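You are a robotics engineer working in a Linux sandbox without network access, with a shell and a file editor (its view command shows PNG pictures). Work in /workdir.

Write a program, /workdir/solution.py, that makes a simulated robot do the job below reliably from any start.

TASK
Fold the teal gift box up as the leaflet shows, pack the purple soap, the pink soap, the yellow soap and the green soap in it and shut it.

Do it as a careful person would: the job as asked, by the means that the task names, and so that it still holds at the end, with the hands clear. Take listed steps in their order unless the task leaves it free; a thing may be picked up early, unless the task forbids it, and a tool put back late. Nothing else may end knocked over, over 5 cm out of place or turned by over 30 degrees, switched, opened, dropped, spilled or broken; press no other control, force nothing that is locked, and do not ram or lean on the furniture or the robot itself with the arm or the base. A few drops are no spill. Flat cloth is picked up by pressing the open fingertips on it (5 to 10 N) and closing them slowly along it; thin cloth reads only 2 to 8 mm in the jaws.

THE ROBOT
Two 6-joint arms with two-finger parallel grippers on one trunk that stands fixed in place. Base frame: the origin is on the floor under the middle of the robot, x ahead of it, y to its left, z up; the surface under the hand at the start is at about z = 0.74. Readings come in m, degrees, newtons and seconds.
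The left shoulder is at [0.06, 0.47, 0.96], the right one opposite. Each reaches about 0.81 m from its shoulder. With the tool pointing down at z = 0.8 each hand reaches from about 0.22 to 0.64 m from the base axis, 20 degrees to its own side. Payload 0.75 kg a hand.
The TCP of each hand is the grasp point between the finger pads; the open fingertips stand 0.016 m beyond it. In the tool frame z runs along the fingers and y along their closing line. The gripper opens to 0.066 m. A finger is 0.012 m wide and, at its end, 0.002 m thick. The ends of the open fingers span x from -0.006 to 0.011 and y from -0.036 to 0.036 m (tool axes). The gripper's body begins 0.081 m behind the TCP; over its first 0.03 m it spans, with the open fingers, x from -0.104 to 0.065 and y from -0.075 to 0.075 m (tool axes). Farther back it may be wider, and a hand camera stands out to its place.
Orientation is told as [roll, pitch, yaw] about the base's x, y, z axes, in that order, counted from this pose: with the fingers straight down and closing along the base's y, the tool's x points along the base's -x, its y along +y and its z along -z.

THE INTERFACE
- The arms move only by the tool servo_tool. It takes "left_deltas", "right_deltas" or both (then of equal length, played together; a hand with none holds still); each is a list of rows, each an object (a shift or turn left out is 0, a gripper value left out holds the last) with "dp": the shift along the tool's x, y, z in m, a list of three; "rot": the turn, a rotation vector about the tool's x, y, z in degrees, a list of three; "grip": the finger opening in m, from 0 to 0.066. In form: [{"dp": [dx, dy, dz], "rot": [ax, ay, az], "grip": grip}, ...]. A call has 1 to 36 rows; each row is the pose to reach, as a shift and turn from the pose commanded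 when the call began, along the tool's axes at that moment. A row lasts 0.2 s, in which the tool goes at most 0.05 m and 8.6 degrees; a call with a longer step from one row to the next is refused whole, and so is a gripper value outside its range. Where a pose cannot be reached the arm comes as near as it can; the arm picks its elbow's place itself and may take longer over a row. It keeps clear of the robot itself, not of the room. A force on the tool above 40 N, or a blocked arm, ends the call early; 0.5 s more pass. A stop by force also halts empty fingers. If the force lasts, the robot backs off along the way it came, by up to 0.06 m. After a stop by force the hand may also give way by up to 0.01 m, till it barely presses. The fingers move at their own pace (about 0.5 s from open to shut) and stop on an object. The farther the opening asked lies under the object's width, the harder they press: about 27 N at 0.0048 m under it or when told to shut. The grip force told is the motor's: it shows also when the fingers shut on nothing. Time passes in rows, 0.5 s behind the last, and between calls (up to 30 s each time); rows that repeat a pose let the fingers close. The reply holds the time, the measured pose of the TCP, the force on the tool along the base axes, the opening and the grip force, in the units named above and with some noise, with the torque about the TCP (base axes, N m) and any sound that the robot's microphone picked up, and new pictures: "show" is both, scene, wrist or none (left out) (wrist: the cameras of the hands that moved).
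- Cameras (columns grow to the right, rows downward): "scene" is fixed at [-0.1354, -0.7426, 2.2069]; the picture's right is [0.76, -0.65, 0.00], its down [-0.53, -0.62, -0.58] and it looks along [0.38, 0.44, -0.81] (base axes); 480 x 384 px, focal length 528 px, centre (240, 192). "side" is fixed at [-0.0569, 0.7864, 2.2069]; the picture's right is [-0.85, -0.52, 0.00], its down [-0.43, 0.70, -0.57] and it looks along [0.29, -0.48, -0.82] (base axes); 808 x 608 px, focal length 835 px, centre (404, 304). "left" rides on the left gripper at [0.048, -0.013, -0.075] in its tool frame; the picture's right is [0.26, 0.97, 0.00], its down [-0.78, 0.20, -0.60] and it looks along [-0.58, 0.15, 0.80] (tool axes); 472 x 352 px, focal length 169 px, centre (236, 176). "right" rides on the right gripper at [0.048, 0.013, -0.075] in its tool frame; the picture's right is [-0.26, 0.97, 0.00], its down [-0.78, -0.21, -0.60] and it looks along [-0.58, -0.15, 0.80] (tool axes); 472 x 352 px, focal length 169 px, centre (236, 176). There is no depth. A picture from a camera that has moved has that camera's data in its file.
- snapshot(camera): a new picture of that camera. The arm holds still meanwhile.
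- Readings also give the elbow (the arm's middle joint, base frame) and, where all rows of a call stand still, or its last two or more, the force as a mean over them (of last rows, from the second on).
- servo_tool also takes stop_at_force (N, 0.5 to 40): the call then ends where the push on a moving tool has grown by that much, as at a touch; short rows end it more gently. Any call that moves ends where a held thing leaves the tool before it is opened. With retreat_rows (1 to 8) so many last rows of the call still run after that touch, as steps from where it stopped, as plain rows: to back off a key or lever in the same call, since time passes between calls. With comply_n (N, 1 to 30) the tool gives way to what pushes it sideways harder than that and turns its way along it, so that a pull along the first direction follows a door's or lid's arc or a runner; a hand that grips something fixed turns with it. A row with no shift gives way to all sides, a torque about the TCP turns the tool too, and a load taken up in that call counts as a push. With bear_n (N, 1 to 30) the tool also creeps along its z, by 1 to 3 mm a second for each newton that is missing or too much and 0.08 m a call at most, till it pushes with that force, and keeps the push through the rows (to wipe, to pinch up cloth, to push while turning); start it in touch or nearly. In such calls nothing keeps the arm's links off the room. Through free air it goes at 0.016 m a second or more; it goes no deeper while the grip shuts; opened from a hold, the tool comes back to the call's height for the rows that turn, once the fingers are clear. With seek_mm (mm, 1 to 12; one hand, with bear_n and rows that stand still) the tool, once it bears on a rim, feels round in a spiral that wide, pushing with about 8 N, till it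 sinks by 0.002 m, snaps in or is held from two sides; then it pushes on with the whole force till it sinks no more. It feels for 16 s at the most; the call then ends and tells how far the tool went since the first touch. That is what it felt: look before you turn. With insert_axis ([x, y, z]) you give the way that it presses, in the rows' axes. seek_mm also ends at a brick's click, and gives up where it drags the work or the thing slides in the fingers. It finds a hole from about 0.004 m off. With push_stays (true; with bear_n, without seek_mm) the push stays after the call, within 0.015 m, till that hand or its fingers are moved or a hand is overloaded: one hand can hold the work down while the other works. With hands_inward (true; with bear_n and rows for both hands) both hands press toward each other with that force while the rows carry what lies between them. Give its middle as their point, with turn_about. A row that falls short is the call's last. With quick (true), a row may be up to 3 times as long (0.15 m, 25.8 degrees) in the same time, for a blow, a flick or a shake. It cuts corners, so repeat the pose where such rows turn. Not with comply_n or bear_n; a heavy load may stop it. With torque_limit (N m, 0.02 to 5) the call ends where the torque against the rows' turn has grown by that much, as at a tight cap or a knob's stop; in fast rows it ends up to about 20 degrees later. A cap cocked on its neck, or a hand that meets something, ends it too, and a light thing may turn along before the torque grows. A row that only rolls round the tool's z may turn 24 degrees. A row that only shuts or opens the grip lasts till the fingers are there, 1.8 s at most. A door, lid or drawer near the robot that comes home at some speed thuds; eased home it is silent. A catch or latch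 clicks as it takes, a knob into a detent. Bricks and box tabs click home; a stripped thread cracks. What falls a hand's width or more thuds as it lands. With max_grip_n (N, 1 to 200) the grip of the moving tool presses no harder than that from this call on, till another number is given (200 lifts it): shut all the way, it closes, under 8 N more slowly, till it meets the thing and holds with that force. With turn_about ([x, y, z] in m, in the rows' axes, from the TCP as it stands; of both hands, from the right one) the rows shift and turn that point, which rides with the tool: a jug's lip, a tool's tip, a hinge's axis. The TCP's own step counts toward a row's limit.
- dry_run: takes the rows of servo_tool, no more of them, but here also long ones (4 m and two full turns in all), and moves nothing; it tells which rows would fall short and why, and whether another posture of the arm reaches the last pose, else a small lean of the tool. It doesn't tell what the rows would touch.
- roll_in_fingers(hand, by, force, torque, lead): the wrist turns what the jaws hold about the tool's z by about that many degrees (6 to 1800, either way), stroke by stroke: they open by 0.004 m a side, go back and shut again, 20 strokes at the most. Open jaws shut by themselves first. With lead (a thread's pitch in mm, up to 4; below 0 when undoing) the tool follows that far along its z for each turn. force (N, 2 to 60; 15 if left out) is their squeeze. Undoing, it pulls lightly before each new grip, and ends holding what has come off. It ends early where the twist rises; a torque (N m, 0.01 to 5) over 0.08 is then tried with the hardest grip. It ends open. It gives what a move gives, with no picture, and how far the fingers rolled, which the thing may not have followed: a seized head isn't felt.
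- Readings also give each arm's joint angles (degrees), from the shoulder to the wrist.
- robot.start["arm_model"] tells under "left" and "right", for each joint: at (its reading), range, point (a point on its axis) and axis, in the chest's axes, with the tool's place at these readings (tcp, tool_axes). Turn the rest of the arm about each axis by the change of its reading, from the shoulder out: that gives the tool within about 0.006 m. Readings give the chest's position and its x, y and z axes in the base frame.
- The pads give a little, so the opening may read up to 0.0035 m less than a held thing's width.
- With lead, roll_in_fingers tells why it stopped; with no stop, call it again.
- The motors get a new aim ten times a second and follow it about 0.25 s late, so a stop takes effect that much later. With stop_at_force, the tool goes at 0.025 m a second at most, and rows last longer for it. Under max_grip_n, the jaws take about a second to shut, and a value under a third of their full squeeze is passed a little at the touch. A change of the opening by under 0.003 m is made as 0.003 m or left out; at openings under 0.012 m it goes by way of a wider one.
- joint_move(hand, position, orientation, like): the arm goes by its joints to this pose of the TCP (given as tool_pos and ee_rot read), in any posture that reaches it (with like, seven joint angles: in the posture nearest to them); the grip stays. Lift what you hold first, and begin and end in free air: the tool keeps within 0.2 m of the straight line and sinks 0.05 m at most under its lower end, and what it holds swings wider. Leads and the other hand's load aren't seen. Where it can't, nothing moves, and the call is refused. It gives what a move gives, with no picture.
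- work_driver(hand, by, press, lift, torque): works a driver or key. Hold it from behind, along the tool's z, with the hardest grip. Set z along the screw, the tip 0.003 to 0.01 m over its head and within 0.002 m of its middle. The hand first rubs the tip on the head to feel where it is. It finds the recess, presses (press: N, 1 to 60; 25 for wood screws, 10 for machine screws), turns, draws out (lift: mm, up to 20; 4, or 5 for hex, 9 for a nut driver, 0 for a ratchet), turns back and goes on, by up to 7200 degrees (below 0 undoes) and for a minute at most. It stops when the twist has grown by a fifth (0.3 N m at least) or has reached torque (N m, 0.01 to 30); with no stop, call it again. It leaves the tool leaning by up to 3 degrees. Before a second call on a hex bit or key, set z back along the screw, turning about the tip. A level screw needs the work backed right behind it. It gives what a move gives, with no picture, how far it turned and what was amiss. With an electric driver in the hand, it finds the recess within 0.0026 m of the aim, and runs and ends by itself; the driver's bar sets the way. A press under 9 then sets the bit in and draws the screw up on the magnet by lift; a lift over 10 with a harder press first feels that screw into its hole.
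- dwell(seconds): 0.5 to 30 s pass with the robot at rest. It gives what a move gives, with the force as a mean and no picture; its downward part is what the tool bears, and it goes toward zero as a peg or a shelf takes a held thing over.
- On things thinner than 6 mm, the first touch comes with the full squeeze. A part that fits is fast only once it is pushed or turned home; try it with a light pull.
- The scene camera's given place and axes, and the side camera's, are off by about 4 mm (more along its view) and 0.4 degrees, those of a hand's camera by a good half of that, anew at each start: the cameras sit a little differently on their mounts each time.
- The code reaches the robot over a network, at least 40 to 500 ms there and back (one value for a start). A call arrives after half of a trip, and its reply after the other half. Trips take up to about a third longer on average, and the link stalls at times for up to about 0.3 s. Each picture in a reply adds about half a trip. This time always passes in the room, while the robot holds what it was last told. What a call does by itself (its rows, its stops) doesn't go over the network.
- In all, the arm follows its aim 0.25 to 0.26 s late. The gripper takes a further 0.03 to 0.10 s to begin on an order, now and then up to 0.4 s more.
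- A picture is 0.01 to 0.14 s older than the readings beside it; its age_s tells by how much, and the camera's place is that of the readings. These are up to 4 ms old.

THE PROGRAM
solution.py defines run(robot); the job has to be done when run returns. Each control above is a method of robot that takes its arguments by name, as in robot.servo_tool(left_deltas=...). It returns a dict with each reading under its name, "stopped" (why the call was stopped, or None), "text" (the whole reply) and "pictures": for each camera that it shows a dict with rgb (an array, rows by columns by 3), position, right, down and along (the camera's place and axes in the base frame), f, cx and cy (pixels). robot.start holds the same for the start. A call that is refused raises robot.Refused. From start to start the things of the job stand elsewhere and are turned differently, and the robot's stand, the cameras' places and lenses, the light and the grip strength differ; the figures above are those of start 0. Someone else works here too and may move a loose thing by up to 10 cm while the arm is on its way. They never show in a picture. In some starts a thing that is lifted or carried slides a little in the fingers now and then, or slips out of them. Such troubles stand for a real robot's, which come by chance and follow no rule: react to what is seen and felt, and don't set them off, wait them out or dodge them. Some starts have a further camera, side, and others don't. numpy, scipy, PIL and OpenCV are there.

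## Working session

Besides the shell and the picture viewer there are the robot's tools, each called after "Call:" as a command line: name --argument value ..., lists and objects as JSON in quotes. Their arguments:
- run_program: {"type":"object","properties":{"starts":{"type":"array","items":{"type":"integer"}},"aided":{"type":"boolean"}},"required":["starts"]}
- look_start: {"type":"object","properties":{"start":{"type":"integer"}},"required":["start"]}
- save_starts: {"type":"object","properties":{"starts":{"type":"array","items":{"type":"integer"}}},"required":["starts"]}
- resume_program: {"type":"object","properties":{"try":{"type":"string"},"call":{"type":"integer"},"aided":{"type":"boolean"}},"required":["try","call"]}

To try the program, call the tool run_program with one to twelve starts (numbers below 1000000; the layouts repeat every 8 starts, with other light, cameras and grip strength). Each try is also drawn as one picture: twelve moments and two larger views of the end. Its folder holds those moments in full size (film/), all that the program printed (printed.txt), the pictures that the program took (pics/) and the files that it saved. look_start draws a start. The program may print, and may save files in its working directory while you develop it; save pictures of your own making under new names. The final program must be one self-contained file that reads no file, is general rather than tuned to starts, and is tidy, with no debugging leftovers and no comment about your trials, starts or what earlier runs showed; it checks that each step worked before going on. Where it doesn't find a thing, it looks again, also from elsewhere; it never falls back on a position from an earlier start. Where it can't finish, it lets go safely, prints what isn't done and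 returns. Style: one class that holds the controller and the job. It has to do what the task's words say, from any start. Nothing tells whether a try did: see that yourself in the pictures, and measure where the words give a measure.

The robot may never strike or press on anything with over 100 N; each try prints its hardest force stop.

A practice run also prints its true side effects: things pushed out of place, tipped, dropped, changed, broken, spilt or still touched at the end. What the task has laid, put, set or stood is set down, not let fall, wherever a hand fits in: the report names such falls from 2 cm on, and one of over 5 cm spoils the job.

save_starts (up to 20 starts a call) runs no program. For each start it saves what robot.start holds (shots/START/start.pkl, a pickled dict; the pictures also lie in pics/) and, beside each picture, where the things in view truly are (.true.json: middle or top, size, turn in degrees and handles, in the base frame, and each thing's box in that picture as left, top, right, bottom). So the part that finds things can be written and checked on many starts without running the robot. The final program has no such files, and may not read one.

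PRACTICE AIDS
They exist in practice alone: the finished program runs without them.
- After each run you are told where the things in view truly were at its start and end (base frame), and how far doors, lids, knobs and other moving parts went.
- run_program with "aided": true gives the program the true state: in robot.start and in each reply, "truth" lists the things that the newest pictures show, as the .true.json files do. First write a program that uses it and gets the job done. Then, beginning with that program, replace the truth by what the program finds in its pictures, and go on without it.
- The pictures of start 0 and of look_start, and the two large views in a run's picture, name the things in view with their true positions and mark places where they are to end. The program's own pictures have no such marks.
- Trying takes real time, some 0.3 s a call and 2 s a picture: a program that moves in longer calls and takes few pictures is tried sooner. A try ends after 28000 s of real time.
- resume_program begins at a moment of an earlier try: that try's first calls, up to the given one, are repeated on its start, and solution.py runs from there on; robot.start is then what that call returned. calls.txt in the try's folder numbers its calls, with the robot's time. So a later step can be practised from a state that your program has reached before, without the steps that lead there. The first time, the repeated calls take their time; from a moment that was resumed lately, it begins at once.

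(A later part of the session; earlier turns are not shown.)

View /workdir/runs/092_start34/film.png

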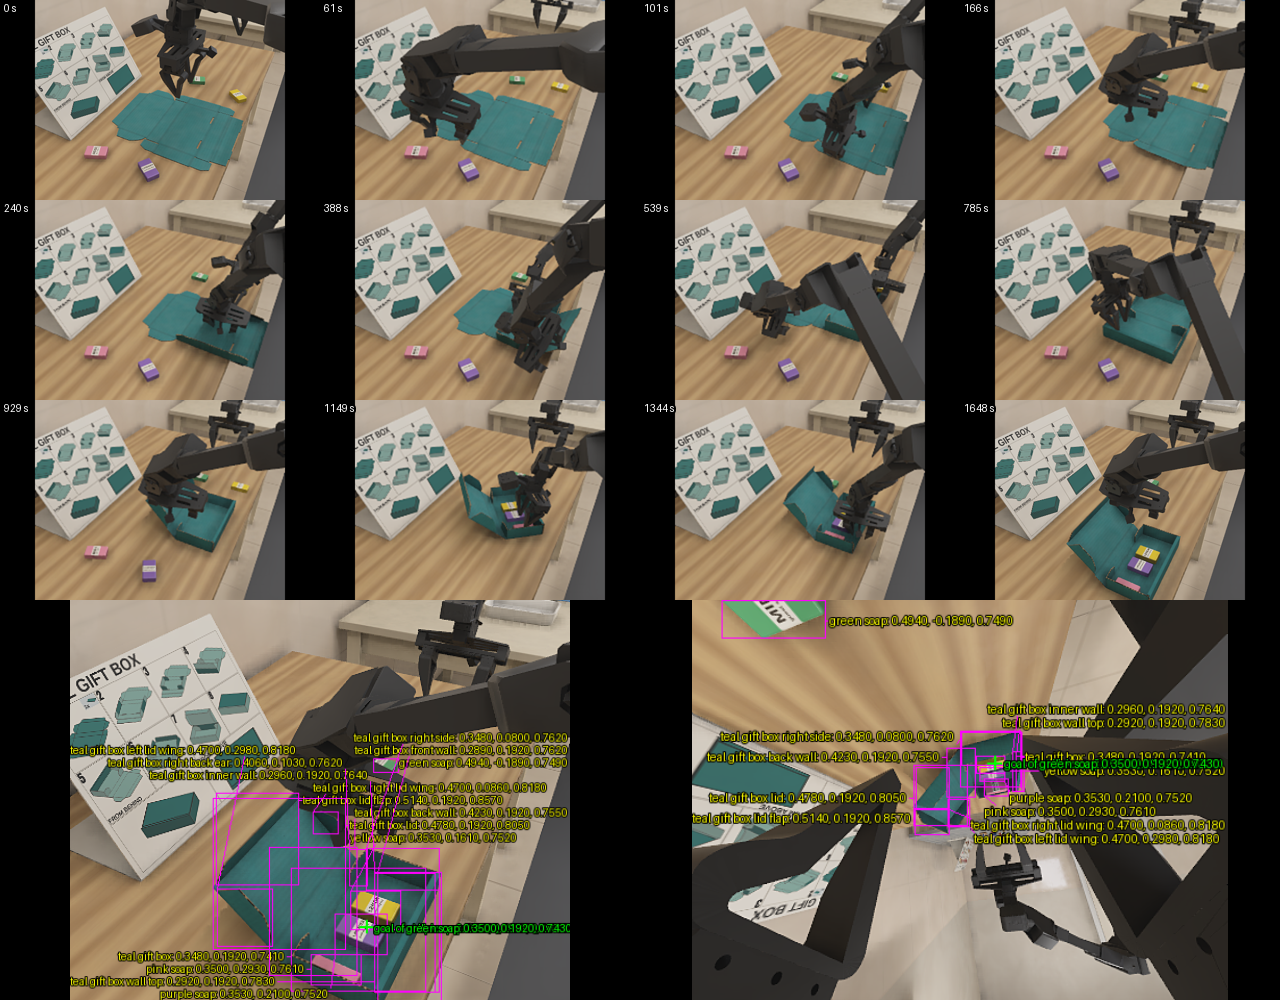

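```bash
cd /workdir; wc -l dev/p0_head.py dev/p1_arm.py dev/p2_cal.py dev/p4_fold.py; cat dev/p0_head.py
```

```text
  213 dev/p0_head.py
  361 dev/p1_arm.py
  411 dev/p2_cal.py
  581 dev/p4_fold.py
 1566 total
"""Fold the teal gift box as its leaflet shows, pack the four soaps in it and shut it.

The hand cameras and the arms are first calibrated on the flat blank. From then on a model of the cut
pattern is fitted to the pictures before each touch and after each step, so that every crease is seen
to have stayed folded before the next one is begun. Card springs back, so creases are bent well past
their angle and held. The joints are soft, so a goal carries the force with which the fingers are to push.

Lengths are in metres, angles in degrees and forces in newtons.
"""
import re
from contextlib import suppress
from functools import partial

import cv2
import numpy as np
from scipy.ndimage import map_coordinates
from scipy.optimize import least_squares
from scipy.spatial.transform import Rotation

HANDS = ("left", "right")
SIGN = {"left": 1, "right": -1}
OTHER = {"left": "right", "right": "left"}
X, Y, Z = np.eye(3)
DOWN = np.diag([-1.0, 1.0, -1.0])  # tool axes at roll, pitch, yaw = 0
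TIP = np.array([0.0015, 0.0, 0.016])  # middle of the fingertips, tool frame
OPEN = 0.066
CARD = 0.003
SOAP = np.array([0.062, 0.036, 0.018])
WOOD = np.array([1.0, 0.835, 0.62])  # the table's red, green and blue in white light
SOAP_HUES = {"purple": (240, 305), "pink": (315, 375), "yellow": (44, 75), "green": (100, 152)}
SLOTS = (0.0245, -0.0245, 0.073, -0.073)  # the soaps' places across the tray, the inner ones first
GRASPS = ((15, 0), (25, 0), (35, 0), (35, -25), (35, 25))  # the hand's lean and its turn against a soap, best first
SHUT = {"back": 87, "lid": 94, "tuck": 85}  # the creases of the shut box
SPRUNG = {"back": 52, "lid": 52, "tuck": 66}  # and of one whose lid has sprung open again
ANY = -90  # as a crease's least angle: any will do
NEAR_BODY = 0.24  # behind this x a hand may meet the robot's body
CLEAR = 0.21  # the folding needs the table free this far to both sides
STIFFNESS = np.array([0.75, 4.8, 5.0, 0.5, 0.9, 0.2])  # of the joints, N m per degree

# How far joint offsets (degrees), the box (m, degrees) and a single picture's camera (mm, degrees) may be off.
SURVEY_SPREAD = {"offset": [1, 1, 1, 3, 3, 3], "box": [0.01, 0.01, 0.003, 2], "camera": [1.2] * 3 + [0.25] * 3}
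LOOK_SPREAD = {"offset": [0.2] * 3 + [0.5] * 3, "box": [0.01, 0.01, 0.0002, 4], "camera": [0.3] * 3 + [0.1] * 3}

# From where the hands look at the flat blank: fingertips, yaw, lean and the way that they lean.
SURVEY = (((0, 0.15, 0.11), -90, 0, 90), ((-0.1, 0.13, 0.07), -45, 0, 90), ((0.07, 0.15, 0.07), -135, 15, 135),
          ((-0.08, 0.12, 0.07), 0, 30, 90), ((0, 0.16, 0.06), -90, 35, 90))

# Silhouette edges of the +y finger (tool frame, y counted from the jaw face).
FINGER_EDGES = np.array([
    [[-0.0012, 0.0001, 0.0160], [-0.0204, 0.0054, -0.0366]],
    [[-0.0018, 0.0002, 0.0150], [0.0040, 0.0001, 0.0165]],
    [[0.0074, 0.0034, 0.0186], [0.0174, 0.0222, -0.0284]],
    [[-0.0186, 0.0079, -0.0590], [-0.0186, 0.0079, -0.0694]]])

# Rolling the front wall: the far fingertip's x and z, the opening, the hand's lean back, its push ahead and down.
BEHIND_WALL = ((-0.145, 0.045, 0, 0), (-0.118, 0.055, 0, 8, 0.5), (-0.092, 0.074, 0.01, 10, 0.6),
               (-0.064, 0.081, 0.03, 12, 0.8), (-0.043, 0.078, 0.06, 15, 1.5, 0.5),
               (-0.03, 0.067, 0.06, 22, 1.2, 1.5), (-0.022, 0.054, 0.045, 28, 1, 2))
BEHIND_CURL = ((-0.035, 0.03, OPEN, 6), (0.008, 0.037, OPEN, 6, 1.5), (0.002, 0.066, OPEN, 31, 1.5),
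               (-0.022, 0.06, 0.04, 33, 1.5))
# The same, each after the angle by which the other hand leans its side out.
ROLL = ((8, -0.021, 0.052, 0.045, 28, 1, 2), (8, -0.019, 0.04, 0.044, 18, 1.2, 4), (7, -0.022, 0.028, 0.04, 8, 1, 5),
        (5.5, -0.03, 0.019, 0.031, 3, 1, 5), (3, -0.039, 0.015, 0.022, 0, 1, 5), (1.5, -0.047, 0.013, 0.013, 0, 1, 5))


def turn(axis, degrees):
    axis = np.asarray(axis, float)
    return Rotation.from_rotvec(np.radians(degrees) * axis / np.linalg.norm(axis)).as_matrix()


def from_vector(vector):
    return Rotation.from_rotvec(vector).as_matrix()


def to_vector(matrix):
    return Rotation.from_matrix(matrix).as_rotvec()


def polar(x, y):
    return np.hypot(x, y), np.degrees(np.arctan2(y, x))


def mirrored(points):
    return [(x, -y) for x, y in points[::-1]]


def blank_panels():
    """The cut pattern in the box frame (x toward the lid, y to the left):
    name -> (parent, point on the crease, crease axis, outline)."""
    def whole(half):
        return half + mirrored(half)

    panels = {
        "base": (None, None, None, whole([(-0.0592, 0.1114), (0.0592, 0.1114)])),
        "front": ("base", (-0.0592, 0), Y, whole([(-0.1002, 0.1114), (-0.0592, 0.1114)])),
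        "top": ("front", (-0.1002, 0), Y, whole([(-0.1069, 0.109), (-0.1002, 0.109)])),
        "inner": ("top", (-0.1069, 0), Y, whole([(-0.145, 0.1067), (-0.1069, 0.109)])),
        "back": ("base", (0.0592, 0), -Y, whole([(0.0592, 0.1114), (0.1003, 0.1114)])),
        "lid": ("back", (0.1003, 0), -Y, whole([(0.1003, 0.108), (0.2087, 0.108)])),
        "tuck": ("lid", (0.2087, 0), -Y, whole([(0.2087, 0.1017), (0.2407, 0.091)]))}
    for hand, sign in SIGN.items():
        put = list if sign > 0 else mirrored
        side = hand + " side"
        ear = [(0.0557, 0.1145), (0.0557, 0.151), (0.086, 0.151), (0.106, 0.140), (0.106, 0.1145)]
        panels[side] = ("base", (0, sign * 0.1114), sign * X, put(
            [(-0.0557, 0.1114), (-0.0557, 0.1528), (0.0557, 0.1528), (0.0557, 0.1114)]))
        panels[hand + " front ear"] = (side, (-0.0557, 0), Y, put([(-x, y) for x, y in ear[::-1]]))
        panels[hand + " back ear"] = (side, (0.0557, 0), -Y, put(ear))
        panels[hand + " wing"] = ("lid", (0, sign * 0.107), sign * X, put(
            [(0.106, 0.107), (0.1123, 0.121), (0.1267, 0.1317), (0.1443, 0.140),
             (0.189, 0.140), (0.2017, 0.107)]))
    return panels


def blank_map():
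    """Each panel's number, from 1, on a 1 mm grid about the box frame's origin."""
    grid = np.zeros((1000, 1000), np.uint8)
    for number, (*_, outline) in enumerate(PANELS.values(), 1):
        cv2.fillPoly(grid, [np.round((np.array(outline)[:, ::-1] + 0.5) * 16000).astype(np.int32)], number, shift=4)
    return grid


def blank_rims():
    """Points round every panel: the panel's index, the point and the outward normal."""
    rims = []
    for index, (*_, outline) in enumerate(PANELS.values()):
        for start, end in zip(np.array(outline), np.roll(outline, -1, 0)):
            length = np.linalg.norm(end - start)
            along = (end - start) / length
            for point in start + np.arange(0.003, length - 0.002, 0.004)[:, None] * along:
                on_tab = point[0] < -0.14 and 0.04 < abs(point[1]) < 0.082
                if not on_tab:
                    rims.append((index, [*point, 0], [-along[1], along[0], 0]))
    return [np.array(column) for column in zip(*rims)]


PANELS = blank_panels()
BLANK = blank_map()
RIMS = blank_rims()


def panel_poses(folds):
    """Rotation and shift of each panel in the box frame for these crease angles."""
    poses = {}
    for name, (parent, point, axis, _) in PANELS.items():
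        if parent is None:
            poses[name] = (np.eye(3), np.zeros(3))
            continue
        rotation = turn(axis, folds.get(name, 0.0))
        pivot = np.array([*point, CARD / 2])
        outer, shift = poses[parent]
        poses[name] = (outer @ rotation, outer @ (pivot - rotation @ pivot) + shift)
    return poses


def placed_panels(box, folds):
    """Rotations and shifts of all panels in the base frame."""
    rotations, shifts = (np.array(column) for column in zip(*panel_poses(folds).values()))
    axes = turn(Z, box[3])
    return axes @ rotations, shifts @ axes.T + box[:3]


def rays_through(view, pixels):
    return np.concatenate([(pixels - view["centre"]) / view["f"], np.ones_like(pixels[..., :1])], -1) @ view["axes"]


def covered(view, pixels, panels):
    """Which of these pixels show the card."""
    rotations, shifts = panels
    eyes = np.einsum("pij,pi->pj", rotations, view["position"] - shifts)[:, None]
    ways = rays_through(view, pixels) @ rotations
    reach = (CARD / 2 - eyes[..., 2]) / (ways[..., 2] + 1e-12)
    cells = np.clip((eyes[..., :2] + reach[..., None] * ways[..., :2]) * 1000 + 500.5, 0, 999).astype(int)
    return ((BLANK[cells[..., 0], cells[..., 1]] == np.arange(1, len(shifts) + 1)[:, None]) & (reach > 0)).any(0)


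def project(view, points):
    local = (points - view["position"]) @ view["axes"].T
    depth = np.maximum(local[..., 2:], 1e-3)
    return view["centre"] + view["f"] * local[..., :2] / depth


def on_level(view, pixels, height):
    rays = rays_through(view, pixels)
    return view["position"] + rays * (height - view["position"][2]) / np.minimum(rays[..., 2:], -1e-3)


def profiles(image, pixels, normals, offsets):
    """The image sampled along a short line through each pixel."""
    at = pixels[:, None] + offsets[None, :, None] * normals[:, None] - 0.5
    return map_coordinates(image, [at[..., 1], at[..., 0]], order=1, cval=np.nan)


def peaks(score, offsets):
    """Height and sub-sample place of each row's highest peak."""
    rows = np.arange(len(score))
    best = score.argmax(1)
    inner = np.clip(best, 2, score.shape[1] - 3)
    height = score[rows, best] * (best == inner)
    near = np.arange(-2, 3)
    weight = np.maximum(score[rows[:, None], inner[:, None] + near] - 0.6 * height[:, None], 1e-9)
    return height, (weight * offsets[inner[:, None] + near]).sum(1) / weight.sum(1)


def soften(residual, scale):
    """Residuals whose squares give a Cauchy loss."""
    return np.sign(residual) * scale * np.sqrt(np.log1p((residual / scale) ** 2))


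class Trouble(Exception):
    """A step of the job did not work."""
```

```bash
cd /workdir; awk '/# ---- the soaps ----/{f=1} f' dev/p4_fold.py | head -520
```

```text
    # ---- the soaps ----

    def in_box_frame(self, place):
        axes, origin = self.box_frame()
        return (axes.T @ (place[:3] - origin))[:2]

    def in_tray(self, place, margin=0.0):
        return np.all(np.abs(self.in_box_frame(place)) - margin < [0.06, 0.11])

    def by_lid(self, place):
        """Whether a place outside the tray is so near it that a hand there would sweep its raised lid."""
        x, y = self.in_box_frame(place)
        near = abs(y) < np.interp(x, [0.02, 0.06], [0.155, 0.205])
        return near and self.folds["back"] > 20 and not self.in_tray(place)

    def in_the_way(self, name, margin=0.0):
        """Whether a soap reaches by more than the margin into the room that the folding needs."""
        x, y, _, yaw = self.soaps[name]
        return abs(y) - np.abs(turn(Z, yaw)[1]) @ SOAP / 2 < CLEAR - margin

    def take_soap(self, name):
        """Look at a soap from close by and grip it. Gives the hand, and a function that
        makes its goal with the soap that high over some frame."""
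        def at(frame, height, grip=None, back=0.0):
            return self.pose(hand, (-back, 0, 0.007 + height), 0, lean, 180, grip, frame=frame)
        hand = "left" if self.soaps[name][1] > 0 else "right"
        for _ in range(3):
            last = self.soaps[name]
            for lean, skew in GRASPS:
                soap = last + [0, 0, 0, skew]
                if all(self.reaches(hand, at(soap + [0.01, 0, 0, 0], height)) for height in (0, 0.07)):
                    break
            self.travel({hand: at(soap, 0.06, OPEN, (lean - 15) / 1000)}, 0.07, hold=2)
            if not self.find_soap(name, [self.shot(hand)]):
                raise Trouble("the %s soap is not where it was" % name)
            if self.by_lid(self.soaps[name]):
                raise Trouble("the %s soap lies too near the lid" % name)
            moved = (self.soaps[name] - last + 90) % 180 - 90
            if np.all(np.abs(moved) < [0.02, 0.02, 1, 15]):
                break
        soap, inside = soap + moved, self.in_tray(self.soaps[name])
        opening = 0.048 if inside else OPEN if skew else 0.06
        self.follow({hand: [at(soap, 0.03, opening), at(soap, CARD * inside)]}, step=0.01, hold=2)
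        self.grasp([hand], 15, 0.012, 0.045)
        self.carrier = hand
        return hand, at

    def lift_soap(self, hand):
        """Lift the held soap as little as clears the other soaps or, at the tray, its wall; gives the height."""
        height = 0.05 if self.in_tray(self.true_pose(hand)[0], 0.03) else 0.025
        self.follow({hand: [self.raised(self.goal[hand], 0.007 + height)]}, step=0.015)
        return height

    def set_down(self, hand, goal):
        self.check_grip([hand], 0.012, 0.045)
        self.follow({hand: [goal]}, step=0.006, hold=2)
        self.carrier = None
        self.release([hand], self.width(hand) + 0.007)
        self.follow({hand: [self.eased(hand), self.raised(self.goal[hand], 0.07)]})

    def lay_aside(self, name, hand, at):
        """Take the held soap to the nearest free place beside the room that the folding needs."""
        def rank(place):
            taken = (self.by_lid(place) or np.linalg.norm(rims - place[:2], axis=1).min() < 0.06
                     or np.linalg.norm(others - place[:2], axis=1).min() < 0.085)
            return taken, np.linalg.norm(place[:2] - here)
        here, rims = self.true_pose(hand)[0][:2], self.rim_points()[:, :2]
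        others = np.array([place[:2] for other, place in self.soaps.items() if other != name])
        place = min((np.array([x, SIGN[hand] * y, self.box[2], 0]) for x in self.edge + np.arange(0.07, 0.33, 0.02)
                     for y in CLEAR + np.arange(0.04, 0.2, 0.02)), key=rank)
        self.follow({hand: [at(place, self.lift_soap(hand))]}, step=0.015)
        self.set_down(hand, at(place, -0.001))

    def park_soap(self, name):
        """Move a soap out of the way; if the lid is too near it, the tray is first slid aside."""
        if self.by_lid(self.soaps[name]):
            y = self.soaps[name][1]
            self.move_tray(self.edge + 0.105, np.clip(y - np.copysign(0.235, y), -0.12, 0.12), 0)
        self.lay_aside(name, *self.take_soap(name))

    def clear_table(self):
        """Find the soaps and move those that lie in the way."""
        for _ in range(8):
            self.find_soaps(list(SOAP_HUES))
            names = [name for name in SOAP_HUES if self.in_the_way(name)]
            if not names:
                self.inspect()
                return
            self.attempt(self.park_soap, names[0])
        raise Trouble("the soaps cannot be moved out of the way")

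    def carry_in(self, hand, at, slot):
        """Carry the held soap low to the tray's side, lift it over the wall and lay it in that slot."""
        def by_box(y):
            axes, origin = self.box_frame()
            return np.r_[origin + axes @ [0.004, y, CARD], self.box[3]]
        self.lift_soap(hand)
        if not self.in_tray(self.true_pose(hand)[0]):
            self.follow({hand: [at(by_box(SIGN[hand] * 0.21), 0.023)]}, step=0.015, hold=2)
            self.check_grip([hand], 0.012, 0.045)
            last = self.box
            self.look()
            if not self.stands_at(last):
                raise Trouble("the box has moved")
            self.follow({hand: [at(by_box(SIGN[hand] * 0.16), height) for height in (0.023, 0.048)]}, step=0.015)
        self.follow({hand: [at(by_box(slot), 0.048)]}, step=0.015)
        self.set_down(hand, at(by_box(slot), -0.001))
        self.report("packed")

    def pack_soap(self, name, slot):
        """Take a soap to its slot or, where that goes wrong, back to a free place on the table."""
        hand, at = self.take_soap(name)
        try:
            self.carry_in(hand, at, slot)
        except Trouble:
            if self.carrier and self.width(hand) > 0.012:
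                self.lay_aside(name, hand, at)
            raise

    def filled_slots(self, brought):
        """Find every soap, in the tray first if it was brought there; gives the one that lies in each filled slot."""
        def lies_in(soap, slot):
            skew = (soap[3] - self.box[3] + 90) % 180 - 90
            return np.all(np.abs([*(self.in_box_frame(soap) - [0.004, slot]), skew]) < [0.018, 0.013, 25])
        shots = [self.shot(hand) for hand in HANDS]
        outside = [name for name in SOAP_HUES
                   if not (name in brought and self.find_soap(name, shots, True) and self.in_tray(self.soaps[name]))]
        if outside:
            self.find_soaps(outside)
            self.rise_to(self.over_box)
        return {slot: name for slot in SLOTS for name in reversed(SOAP_HUES) if lies_in(self.soaps[name], slot)}

    def pack(self):
        """Lay the soaps in a row, from the tray's middle outward, till all are seen in their slots."""
        brought = set()
        for _ in range(15):
            self.move_tray(self.edge + 0.105, 0, 0)
            filled = self.filled_slots(brought)
            self.report("filled", filled)
            name = next((name for name in SOAP_HUES if name not in filled.values()), None)
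            if name is None:
                return
            if self.by_lid(self.soaps[name]):
                self.attempt(self.park_soap, name)
            else:
                free = [slot for slot in SLOTS if slot not in filled]
                self.attempt(self.pack_soap, name, max(free, key=lambda slot: slot * self.soaps[name][1] > 0))
                brought.add(name)
            self.inspect()
        raise Trouble("the %s soap is not in the box" % name)

    # ---- the job ----

    def attempt(self, step, *arguments):
        """Try a step, and back off if it goes wrong; tells whether it ran through."""
        try:
            step(*arguments)
            return True
        except Trouble as trouble:
            print("%s: %s" % (step.__name__.replace("_", " "), trouble))
            self.back_off()
            return False

    def fold(self, creases, step, *arguments):
        """Repeat a step till it is seen to have worked. For each crease that it moves,
        creases holds the angle to expect and the least that will do."""
        def short():
            return [name for name, (_, least) in creases.items() if self.folds[name] < least]
        wanted = {name: angle for name, (angle, _) in creases.items()}
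        for _ in range(4):
            before = {name: self.folds[name] for name in wanted}
            halfway = {name: (before[name] + wanted[name]) / 2 for name in wanted}
            guesses = (wanted, before, halfway) if self.attempt(step, *arguments) else (before, halfway, wanted)
            shots = self.inspect(*guesses)
            self.report_second(shots, guesses, short())
            if short():
                self.attempt(self.look_closer, shots, guesses)
            if any(self.find_soap(name, shots) and self.in_the_way(name, 0.02) for name in SOAP_HUES):
                self.attempt(self.clear_table)
            if not short():
                return
        raise Trouble("the %s does not stay folded" % short()[0])

    def prepare(self):
        if not any(self.attempt(self.survey) for _ in range(3)):
            raise Trouble("the flat box is not found")
        self.clear_table()

    def fold_sides(self):
        for hand in HANDS:
            self.fold({hand + " side": (20, 12), hand + " front ear": (6, ANY)}, self.start_side, hand)
        for hand in HANDS:
            self.fold({hand + " side": (76, 64)}, self.fold_side, hand)

    def fold_all_ears(self):
        for ears in (("left front ear", "right back ear"), ("left back ear", "right front ear")):
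            self.fold(dict.fromkeys(ears, (85, 60)), self.fold_ears, dict(zip(HANDS, ears)))

    def fold_front(self):
        self.fold({"front": (40, 26)}, self.raise_front, "left")

    def lock(self):
        creases = {"front": (90, 78), **dict.fromkeys(("top", "inner", "left side", "right side"), (90, ANY))}
        self.fold(creases, self.lock_front, "left")
        self.folds.update(dict.fromkeys(creases, 90))

    def fold_flaps(self):
        for hand in HANDS:
            self.fold({hand + " wing": (98, 90)}, self.fold_flap, hand, hand + " wing", 161)
        self.fold({"tuck": (66, 42)}, self.fold_flap, "right", "tuck", 124)

    def fold_back(self):
        self.fold({"back": (45, 30)}, self.raise_back)

    def shut(self):
        for _ in range(5):
            self.attempt(self.shut_lid)
            angle = self.settled_lid()
            if 145 < angle <= 175:
                self.attempt(self.press_lid)
                angle = self.settled_lid()
            if angle > 170:
                return
        raise Trouble("the lid does not stay shut")

    def stages(self):
        return (("find the box and the soaps", self.prepare), ("fold the sides up", self.fold_sides),
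                ("fold the ears in", self.fold_all_ears), ("fold the front wall up", self.fold_front),
                ("roll the inner wall over", self.lock), ("fold the lid's flaps", self.fold_flaps),
                ("fold the back wall up", self.fold_back), ("pack the soaps", self.pack), ("shut the lid", self.shut))

    def work(self):
        stages = self.stages()
        for number, (_, stage) in enumerate(stages):
            try:
                stage()
            except Trouble as trouble:
                print("Giving up: %s. Not done: %s." % (trouble, ", ".join(name for name, _ in stages[number:])))
                self.back_off()
                self.attempt(self.rise_to, self.over_box)
                return
        print("The box is folded, packed and shut.")
```

```bash
cd /workdir; cat dev/p1_arm.py
```

```text
class BoxPacker:
    def __init__(self, robot):
        self.robot = robot
        self.reading = robot.start
        self.fixed = tuple(camera for camera in robot.start["pictures"] if camera not in HANDS)  # the fixed cameras
        self.chain = {hand: self.load_chain(robot.start["arm_model"][hand]) for hand in HANDS}
        self.offset = {hand: np.zeros(6) for hand in HANDS}  # true minus read joint angles
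        self.calibrated = dict(self.offset)  # the offsets as the survey found them
        self.mount = {hand: np.zeros(6) for hand in HANDS}  # hand camera's error on its mount
        self.grip = {hand: robot.start[hand + "_gripper_width"] for hand in HANDS}
        self.aim, self.command, self.heading, self.goal = {}, {}, {}, {}
        self.adrift = set()  # the hands whose commanded pose is known only roughly
        self.lag_data = {hand: [] for hand in HANDS}
        self.lag = {hand: self.fit_lag(hand) for hand in HANDS}
        for hand in HANDS:
            self.command[hand] = self.read_pose(hand)
            self.resync(hand)
        self.box = np.array([0, 0, 0.74, 0.0])  # x, y, z of the floor panel's middle, and its yaw
        self.folds = dict.fromkeys(PANELS, 0.0)  # the creases' angles
        self.edge = None  # x of the table's front edge
        self.soaps = {}  # x, y, z, yaw where each was last seen
        self.carrier = None  # the hand that holds a soap

    # ---- arm kinematics ----

    def load_chain(self, model):
        used = [0, 1, 3, 4, 5, 6]
        chest = np.array(self.reading["chest position"])
        axis = np.array(model["axis"])[used]
        return {"at": np.array(model["at"])[used], "range": np.array(model["range"])[used],
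                "point": np.array(model["point"])[used] + chest,
                "axis": axis / np.linalg.norm(axis, axis=1)[:, None],
                "tcp": np.array(model["tcp"]) + chest,
                "tool": Rotation.from_matrix(np.array(model["tool_axes"]).T).as_matrix()}

    def links(self, hand, joints):
        """TCP, tool axes, and a point and the axis of each joint."""
        chain = self.chain[hand]
        turns = from_vector(chain["axis"] * np.radians(joints - chain["at"])[:, None])
        rotation, shift, points, axes = np.eye(3), np.zeros(3), [], []
        for point, axis, local in zip(chain["point"], chain["axis"], turns):
            points.append(rotation @ point + shift)
            axes.append(rotation @ axis)
            shift = rotation @ (point - local @ point) + shift
            rotation = rotation @ local
        return rotation @ chain["tcp"] + shift, rotation @ chain["tool"], np.array(points), np.array(axes)

    def solve_joints(self, hand, position, rotation, seed):
        """Joint angles near the seed for a TCP pose, and whether the arm can take them."""
        joints = np.array(seed, float)
        for _ in range(60):
            at, tool, points, axes = self.links(hand, joints)
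            error = np.r_[position - at, to_vector(rotation @ tool.T)]
            if np.abs(error).max() < 1e-5:
                break
            jacobian = np.vstack([np.cross(axes, at - points).T, axes.T])
            step = np.degrees(np.linalg.solve(jacobian.T @ jacobian + 1e-6 * np.eye(6), jacobian.T @ error))
            joints += step * min(1.0, 15.0 / np.abs(step).max())
        low, high = self.chain[hand]["range"].T
        inside = np.all(joints > low + 3) and np.all(joints < high - 3) and joints[2] > 20
        return joints, bool(inside and np.abs(error).max() < 1e-3)

    def read_pose(self, hand):
        rotation = Rotation.from_euler("xyz", self.reading[hand + "_ee_rot"], degrees=True).as_matrix()
        return np.array(self.reading[hand + "_tool_pos"]), rotation @ DOWN

    def read_joints(self, hand):
        coarse = np.array(self.reading[hand + "_joint angles"])[[0, 1, 3, 4, 5, 6]]
        return self.solve_joints(hand, *self.read_pose(hand), coarse)[0]

    def true_pose(self, hand, joints=None):
        joints = self.read_joints(hand) if joints is None else joints
        return self.links(hand, joints + self.offset[hand])[:2]

    # ---- soft joints: sag and friction are learned and fed forward ----

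    def lag_terms(self, hand, joints, heading):
        """Per joint: its gravity load, the way it last moved, and a constant."""
        at, tool, points, axes = self.links(hand, joints)
        masses = [(1, 0.8, 0.3 * points[1] + 0.7 * points[2]), (2, 0.32, 0.4 * points[2] + 0.6 * points[3]),
                  (3, 0.41, 0.3 * points[3] + 0.7 * points[4]), (4, 0.12, 0.5 * (points[4] + points[5])),
                  (5, 0.75, at + tool @ [-0.012, 0, -0.105])]
        load = np.zeros(6)
        for last, mass, centre in masses:
            arm = np.cross(centre - points[:last + 1], -9.81 * mass * Z)
            load[:last + 1] += (arm * axes[:last + 1]).sum(1)
        return np.stack([load, -heading, np.ones(6)], 1)

    def fit_lag(self, hand):
        prior = np.array([[0, 0.1, 0], [0.14, 0.75, 0], [0.11, 0.4, 0], [0, 0.15, 0], [0, 0.15, 0], [0, 0.15, 0]])
        spread = np.array([[0.01, 0.1, 0.2], [0.05, 0.3, 0.5], [0.05, 0.2, 0.3],
                           [0.2, 0.1, 0.2], [0.2, 0.1, 0.2], [0.01, 0.1, 0.2]])
        fitted = []
        for j in range(6):
            rows = [terms[j] / 0.15 for terms, _ in self.lag_data[hand][-25:]]
            values = [lag[j] / 0.15 for _, lag in self.lag_data[hand][-25:]]
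            rows += list(np.diag(1 / spread[j]))
            values += list(prior[j] / spread[j])
            fitted.append(np.linalg.lstsq(np.array(rows), np.array(values), rcond=None)[0])
        return np.array(fitted)

    def resync(self, hand):
        """Go on from the measured pose."""
        self.aim[hand], self.heading[hand] = self.read_joints(hand), np.zeros(6)
        self.rebase(hand)

    def command_for(self, hand, joints, give=0.0):
        """The pose to command so that the joints come to these angles."""
        lag = (self.lag_terms(hand, joints, self.heading[hand]) * self.lag[hand]).sum(1)
        return self.links(hand, joints + give - lag)[:2]

    def call(self, control, **arguments):
        try:
            reply = getattr(self.robot, control)(**arguments)
        except self.robot.Refused as refusal:
            for hand in HANDS:
                self.resync(hand)
            raise Trouble("the robot refused a move: %s" % refusal) from refusal
        if control not in ("snapshot", "dry_run"):
            self.reading = reply
        return reply

    def rows(self, hand, poses):
        origin, axes = self.command[hand]
        return [{"dp": (axes.T @ (position - origin)).tolist(),
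                 "rot": np.degrees(to_vector(axes.T @ rotation)).tolist(),
                 "grip": float(np.clip(grip, 0, OPEN))} for position, rotation, grip in poses]

    def clear_of_body(self, hand, poses):
        """The poses, moved ahead as far as the arm needs to keep off the robot's body."""
        for _ in range(4):
            if min(position[0] for position, _, _ in poses) > NEAR_BODY:
                break
            text = self.call("dry_run", **{hand + "_deltas": self.rows(hand, poses)})["text"]
            short = re.search(r"robot's body; short by ([\d.]+) m", text)
            if not short:
                break
            poses = [(position + min(float(short.group(1)) + 0.001, 0.004) * X, *rest) for position, *rest in poses]
        return poses

    def play(self, tracks, hold=1, show="none", free=False, **options):
        """Run both hands' lists of (read joint angles, grip, the joints' give), one row each."""
        commands = {}
        for hand, track in tracks.items():
            commands[hand] = []
            for joints, grip, give in track:
                self.heading[hand] = np.clip(self.heading[hand] + (joints - self.aim[hand]) / 0.08, -1, 1)
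                self.aim[hand], self.grip[hand] = joints, grip
                commands[hand].append((*self.command_for(hand, joints, give), grip))
            commands[hand] += commands[hand][-1:] * hold
        count, first = len(next(iter(commands.values()))), 0
        while first < count:
            parts = {hand: self.clear_of_body(hand, poses[first:first + 36]) for hand, poses in commands.items()}
            rows = {hand + "_deltas": self.rows(hand, poses) for hand, poses in parts.items()}
            reply = self.call("servo_tool", show=show if first + 36 >= count else "none", **rows, **options)
            if not reply["stopped"] and "out of reach" not in reply["text"]:
                first += 36
                self.command.update({hand: poses[-1][:2] for hand, poses in parts.items()})
                continue
            for hand in HANDS if reply["stopped"] else list(commands):
                commands.setdefault(hand, [(*self.command[hand], self.grip[hand])] * count)
                self.command[hand] = self.read_pose(hand)
                self.adrift.add(hand)
            if "left the tool" not in str(reply["stopped"]):
                for hand in commands:
                    self.resync(hand)
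                raise Trouble("the arm was " + (reply["stopped"] or "led out of reach"))
            first = min(first + int(re.search(r"row (\d+)", reply["stopped"]).group(1)), count - 1)
        if free:
            for hand in tracks:
                self.learn_lag(hand)
        return reply

    def learn_lag(self, hand):
        """Learn from a hand at rest in free air how it trails its command; after a stop, where that command is."""
        joints = self.read_joints(hand)
        lag = joints - self.solve_joints(hand, *self.command[hand], joints)[0]
        if hand in self.adrift:
            self.command[hand] = self.command_for(hand, joints)
            self.adrift.remove(hand)
        elif np.abs(lag).max() < 4:
            self.lag_data[hand].append((self.lag_terms(hand, joints, self.heading[hand]), lag))
            self.lag[hand] = self.fit_lag(hand)

    def give(self, hand, joints, force):
        """By how much the joints give when the fingertips push with this force."""
        at, tool, points, axes = self.links(hand, joints)
        return np.cross(axes, at + tool @ TIP - points) @ force / STIFFNESS

    def tilt_and_roll(self, hand, start, goal):
        """The turn between two goals as a tilt and a roll, taken the way round that the wrist allows."""
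        change = start[1].T @ goal[1]
        axis = np.cross(Z, change[:, 2])
        tilt = axis * np.arccos(np.clip(change[2, 2], -1, 1)) / (np.linalg.norm(axis) + 1e-12)
        roll = to_vector(from_vector(-tilt) @ change)[2]
        if abs(roll) > 1:
            joints = self.solve_joints(hand, goal[0], start[1] @ from_vector(tilt), start[4])[0]
            sense = np.sign(self.links(hand, joints)[3][5] @ goal[1][:, 2])
            if abs(joints[5] + sense * np.degrees(roll)) > 180:
                roll -= np.sign(roll) * 2 * np.pi
        return tilt, roll * Z

    def follow(self, paths, step=0.025, swing=5.5, **options):
        """Lead the hands in step through lists of goals (true TCP position, rotation, grip, push)."""
        length = max(len(path) for path in paths.values())
        last = {hand: self.goal[hand] for hand in paths}
        tracks = {hand: [] for hand in paths}
        for index in range(length):
            goals = {hand: path[min(index, len(path) - 1)] for hand, path in paths.items()}
            tips = {hand: [goal[0] + goal[1] @ TIP for goal in (last[hand], goals[hand])] for hand in paths}
            turns = {hand: self.tilt_and_roll(hand, last[hand], goals[hand]) for hand in paths}
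            count = 1 + int(max(max(np.linalg.norm(tips[hand][1] - tips[hand][0]) / step,
                                    np.degrees(np.linalg.norm(sum(turns[hand]))) / swing,
                                    np.linalg.norm(goals[hand][3] - last[hand][3]) / 2.1) for hand in paths))
            for hand, (position, rotation, grip, push) in goals.items():
                _, from_rotation, from_grip, from_push, joints = last[hand]
                grip = from_grip if grip is None else grip
                for part in np.arange(1, count + 1) / count:
                    axes = from_rotation @ from_vector(turns[hand][0] * part) @ from_vector(turns[hand][1] * part)
                    tip = tips[hand][0] + (tips[hand][1] - tips[hand][0]) * part
                    joints, possible = self.solve_joints(hand, tip - axes @ TIP, axes, joints)
                    if not possible:
                        raise Trouble("the %s hand cannot reach %s" % (hand, np.round(position, 3)))
                    give = self.give(hand, joints, from_push + (push - from_push) * part)
                    tracks[hand].append((joints - self.offset[hand], from_grip + (grip - from_grip) * part, give))
                last[hand] = (position, rotation, grip, push, joints)
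        self.goal.update(last)
        return self.play(tracks, **options)

    def steer(self, paths, limit, **options):
        """Follow the paths goal by goal, and push up to limit harder where a soft waist joint gave way."""
        extra = {hand: np.zeros(3) for hand in paths}
        for goals in zip(*paths.values()):
            self.follow({hand: [(*goal[:3], goal[3] + extra[hand])] for hand, goal in zip(paths, goals)}, **options)
            for hand in paths:
                at, tool, points, axes = self.links(hand, self.aim[hand])
                lever = np.cross(axes[0], at + tool @ TIP - points[0])
                torque = (self.aim[hand] - self.read_joints(hand))[0] * STIFFNESS[0]
                force = extra[hand] + torque * lever / (lever @ lever)
                extra[hand] = force * min(1.0, limit / (np.linalg.norm(force) + 1e-9))
            self.report("steer")

    def rebase(self, hand):
        """Take the joints' present aim as the goal to go on from."""
        joints = self.aim[hand] + self.offset[hand]
        self.goal[hand] = (*self.links(hand, joints)[:2], self.grip[hand], np.zeros(3), joints)

    # ---- poses in the box frame, given for the left hand and mirrored for the right ----

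    def box_frame(self, frame=None):
        frame = self.box if frame is None else frame
        return turn(Z, frame[3]), frame[:3]

    def pose(self, hand, tip, yaw=-90.0, lean=0.0, toward=90.0, grip=None, finger=0, push=(0, 0, 0), frame=None):
        """The goal that puts the fingertips' middle (or finger +1 or -1) at tip. The tool
        is turned by yaw, then its wrist leans by lean toward that compass direction."""
        mirror = np.diag([1.0, SIGN[hand], 1.0])
        rotation = turn(turn(Z, toward) @ Y, lean) @ turn(Z, yaw) @ DOWN
        width = self.grip[hand] if grip is None else grip
        position = np.asarray(tip, float) - rotation @ (TIP + finger * width / 2 * Y)
        axes, origin = self.box_frame(frame)
        return origin + axes @ mirror @ position, axes @ mirror @ rotation @ mirror, grip, axes @ mirror @ push

    def tip(self, hand, finger=0):
        """Where the fingertips are now, in that hand's (mirrored) box frame."""
        position, rotation = self.true_pose(hand)
        width = self.reading[hand + "_gripper_width"]
        point = position + rotation @ (TIP + SIGN[hand] * finger * width / 2 * Y)
        axes, origin = self.box_frame()
        return axes.T @ (point - origin) * [1, SIGN[hand], 1]

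    def stands_at(self, place):
        return np.all(np.abs(self.box - place) < [0.02, 0.02, 1, 6])

    def rim_points(self):
        """Points round every panel of the box as it stands."""
        rotations, shifts = placed_panels(self.box, self.folds)
        return np.einsum("nij,nj->ni", rotations[RIMS[0]], RIMS[1]) + shifts[RIMS[0]]

    def headroom(self):
        """A height over the table that clears the box."""
        return max(self.rim_points()[:, 2].max() - self.box[2] + 0.028, 0.07)

    def raised(self, goal, height=None):
        """The goal without push, lifted till both open fingertips are that high over the table."""
        position, rotation, grip = goal[:3]
        lowest = (position + rotation @ TIP)[2] - abs(rotation[2, 1]) * OPEN / 2 - self.box[2]
        height = self.headroom() if height is None else height
        return position + max(height - lowest, 0) * Z, rotation, grip, np.zeros(3)

    def eased(self, hand):
        """The hand's present goal without its push."""
        return (*self.goal[hand][:3], np.zeros(3))

    def travel(self, goals, height=None, **options):
        """Bring the hands to these goals by way of that height."""
        paths = {hand: [self.raised(self.goal[hand], height), self.raised(goal, height), goal]
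                 for hand, goal in goals.items()}
        return self.follow(paths, free=True, **options)

    def both(self, goals, **options):
        """Lead both hands through the goals that a function gives for a hand."""
        return self.follow({hand: goals(hand) for hand in HANDS}, **options)

    def wait(self, seconds):
        self.call("dwell", seconds=seconds)

    def width(self, hand):
        return self.reading[hand + "_gripper_width"]

    def grasp(self, hands, force, least, most):
        """Shut the fingers with that force on something whose thickness lies between least and most."""
        shut = {hand: [(*self.goal[hand][:2], 0.0, self.goal[hand][3])] for hand in hands}
        self.follow(shut, hold=5, max_grip_n=force)
        self.check_grip(hands, least, most)

    def check_grip(self, hands, least, most):
        for hand in hands:
            if not least < self.width(hand) < most:
                raise Trouble("the %s hand holds %.1f mm" % (hand, 1000 * self.width(hand)))

    def release(self, hands, width):
        self.follow({hand: [(*self.goal[hand][:2], width, np.zeros(3))] for hand in hands}, hold=2)

    def back_off(self):
        """Set down what is carried, ease off, open the fingers and draw both hands back the way that they point."""
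        def draw(hand, shift, grip=None, **options):
            position, rotation = self.true_pose(hand)
            with suppress(Trouble):
                self.follow({hand: [(position + shift, rotation, grip, np.zeros(3))]}, step=0.01, **options)
        if self.carrier and self.width(self.carrier) > 0.012:
            draw(self.carrier, (0.008 - self.tip(self.carrier)[2]) * Z, stop_at_force=12)
        self.carrier = None
        for hand in HANDS:
            draw(hand, 0.0, min(self.width(hand) + 0.025, OPEN), hold=2)
        for hand in HANDS:
            draw(hand, -0.04 * self.goal[hand][1][:, 2])

    def reaches(self, hand, goal):
        return self.solve_joints(hand, goal[0], goal[1], self.goal[hand][4])[1]

    def table(self):
        """The robot's own frame, at the table's height."""
        return self.box * [0, 0, 1, 0]

    def over_box(self, hand):
        """The pose from which the hand's camera sees the whole box."""
        return self.pose(hand, (0.38, 0.165, 0.17), -90, 35, grip=OPEN, frame=self.table())

    def over_middle(self, hand):
        """The pose from which the hand's camera looks straight down into the box."""
        return self.pose(hand, (0.38, 0.1, 0.15), 0, 0, grip=OPEN, frame=self.table())

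    def over_side(self, hand):
        """The pose from which the hand's camera sees its side of the table."""
        return self.pose(hand, (0.42, 0.33, 0.19), -90, 15, grip=OPEN, frame=self.table())

    def rise_to(self, pose):
        """Lift the hands over everything and take them to that pose."""
        height = self.headroom() + 0.03
        self.both(lambda hand: [self.eased(hand), self.raised(self.goal[hand], height), pose(hand)], hold=2, free=True)
```

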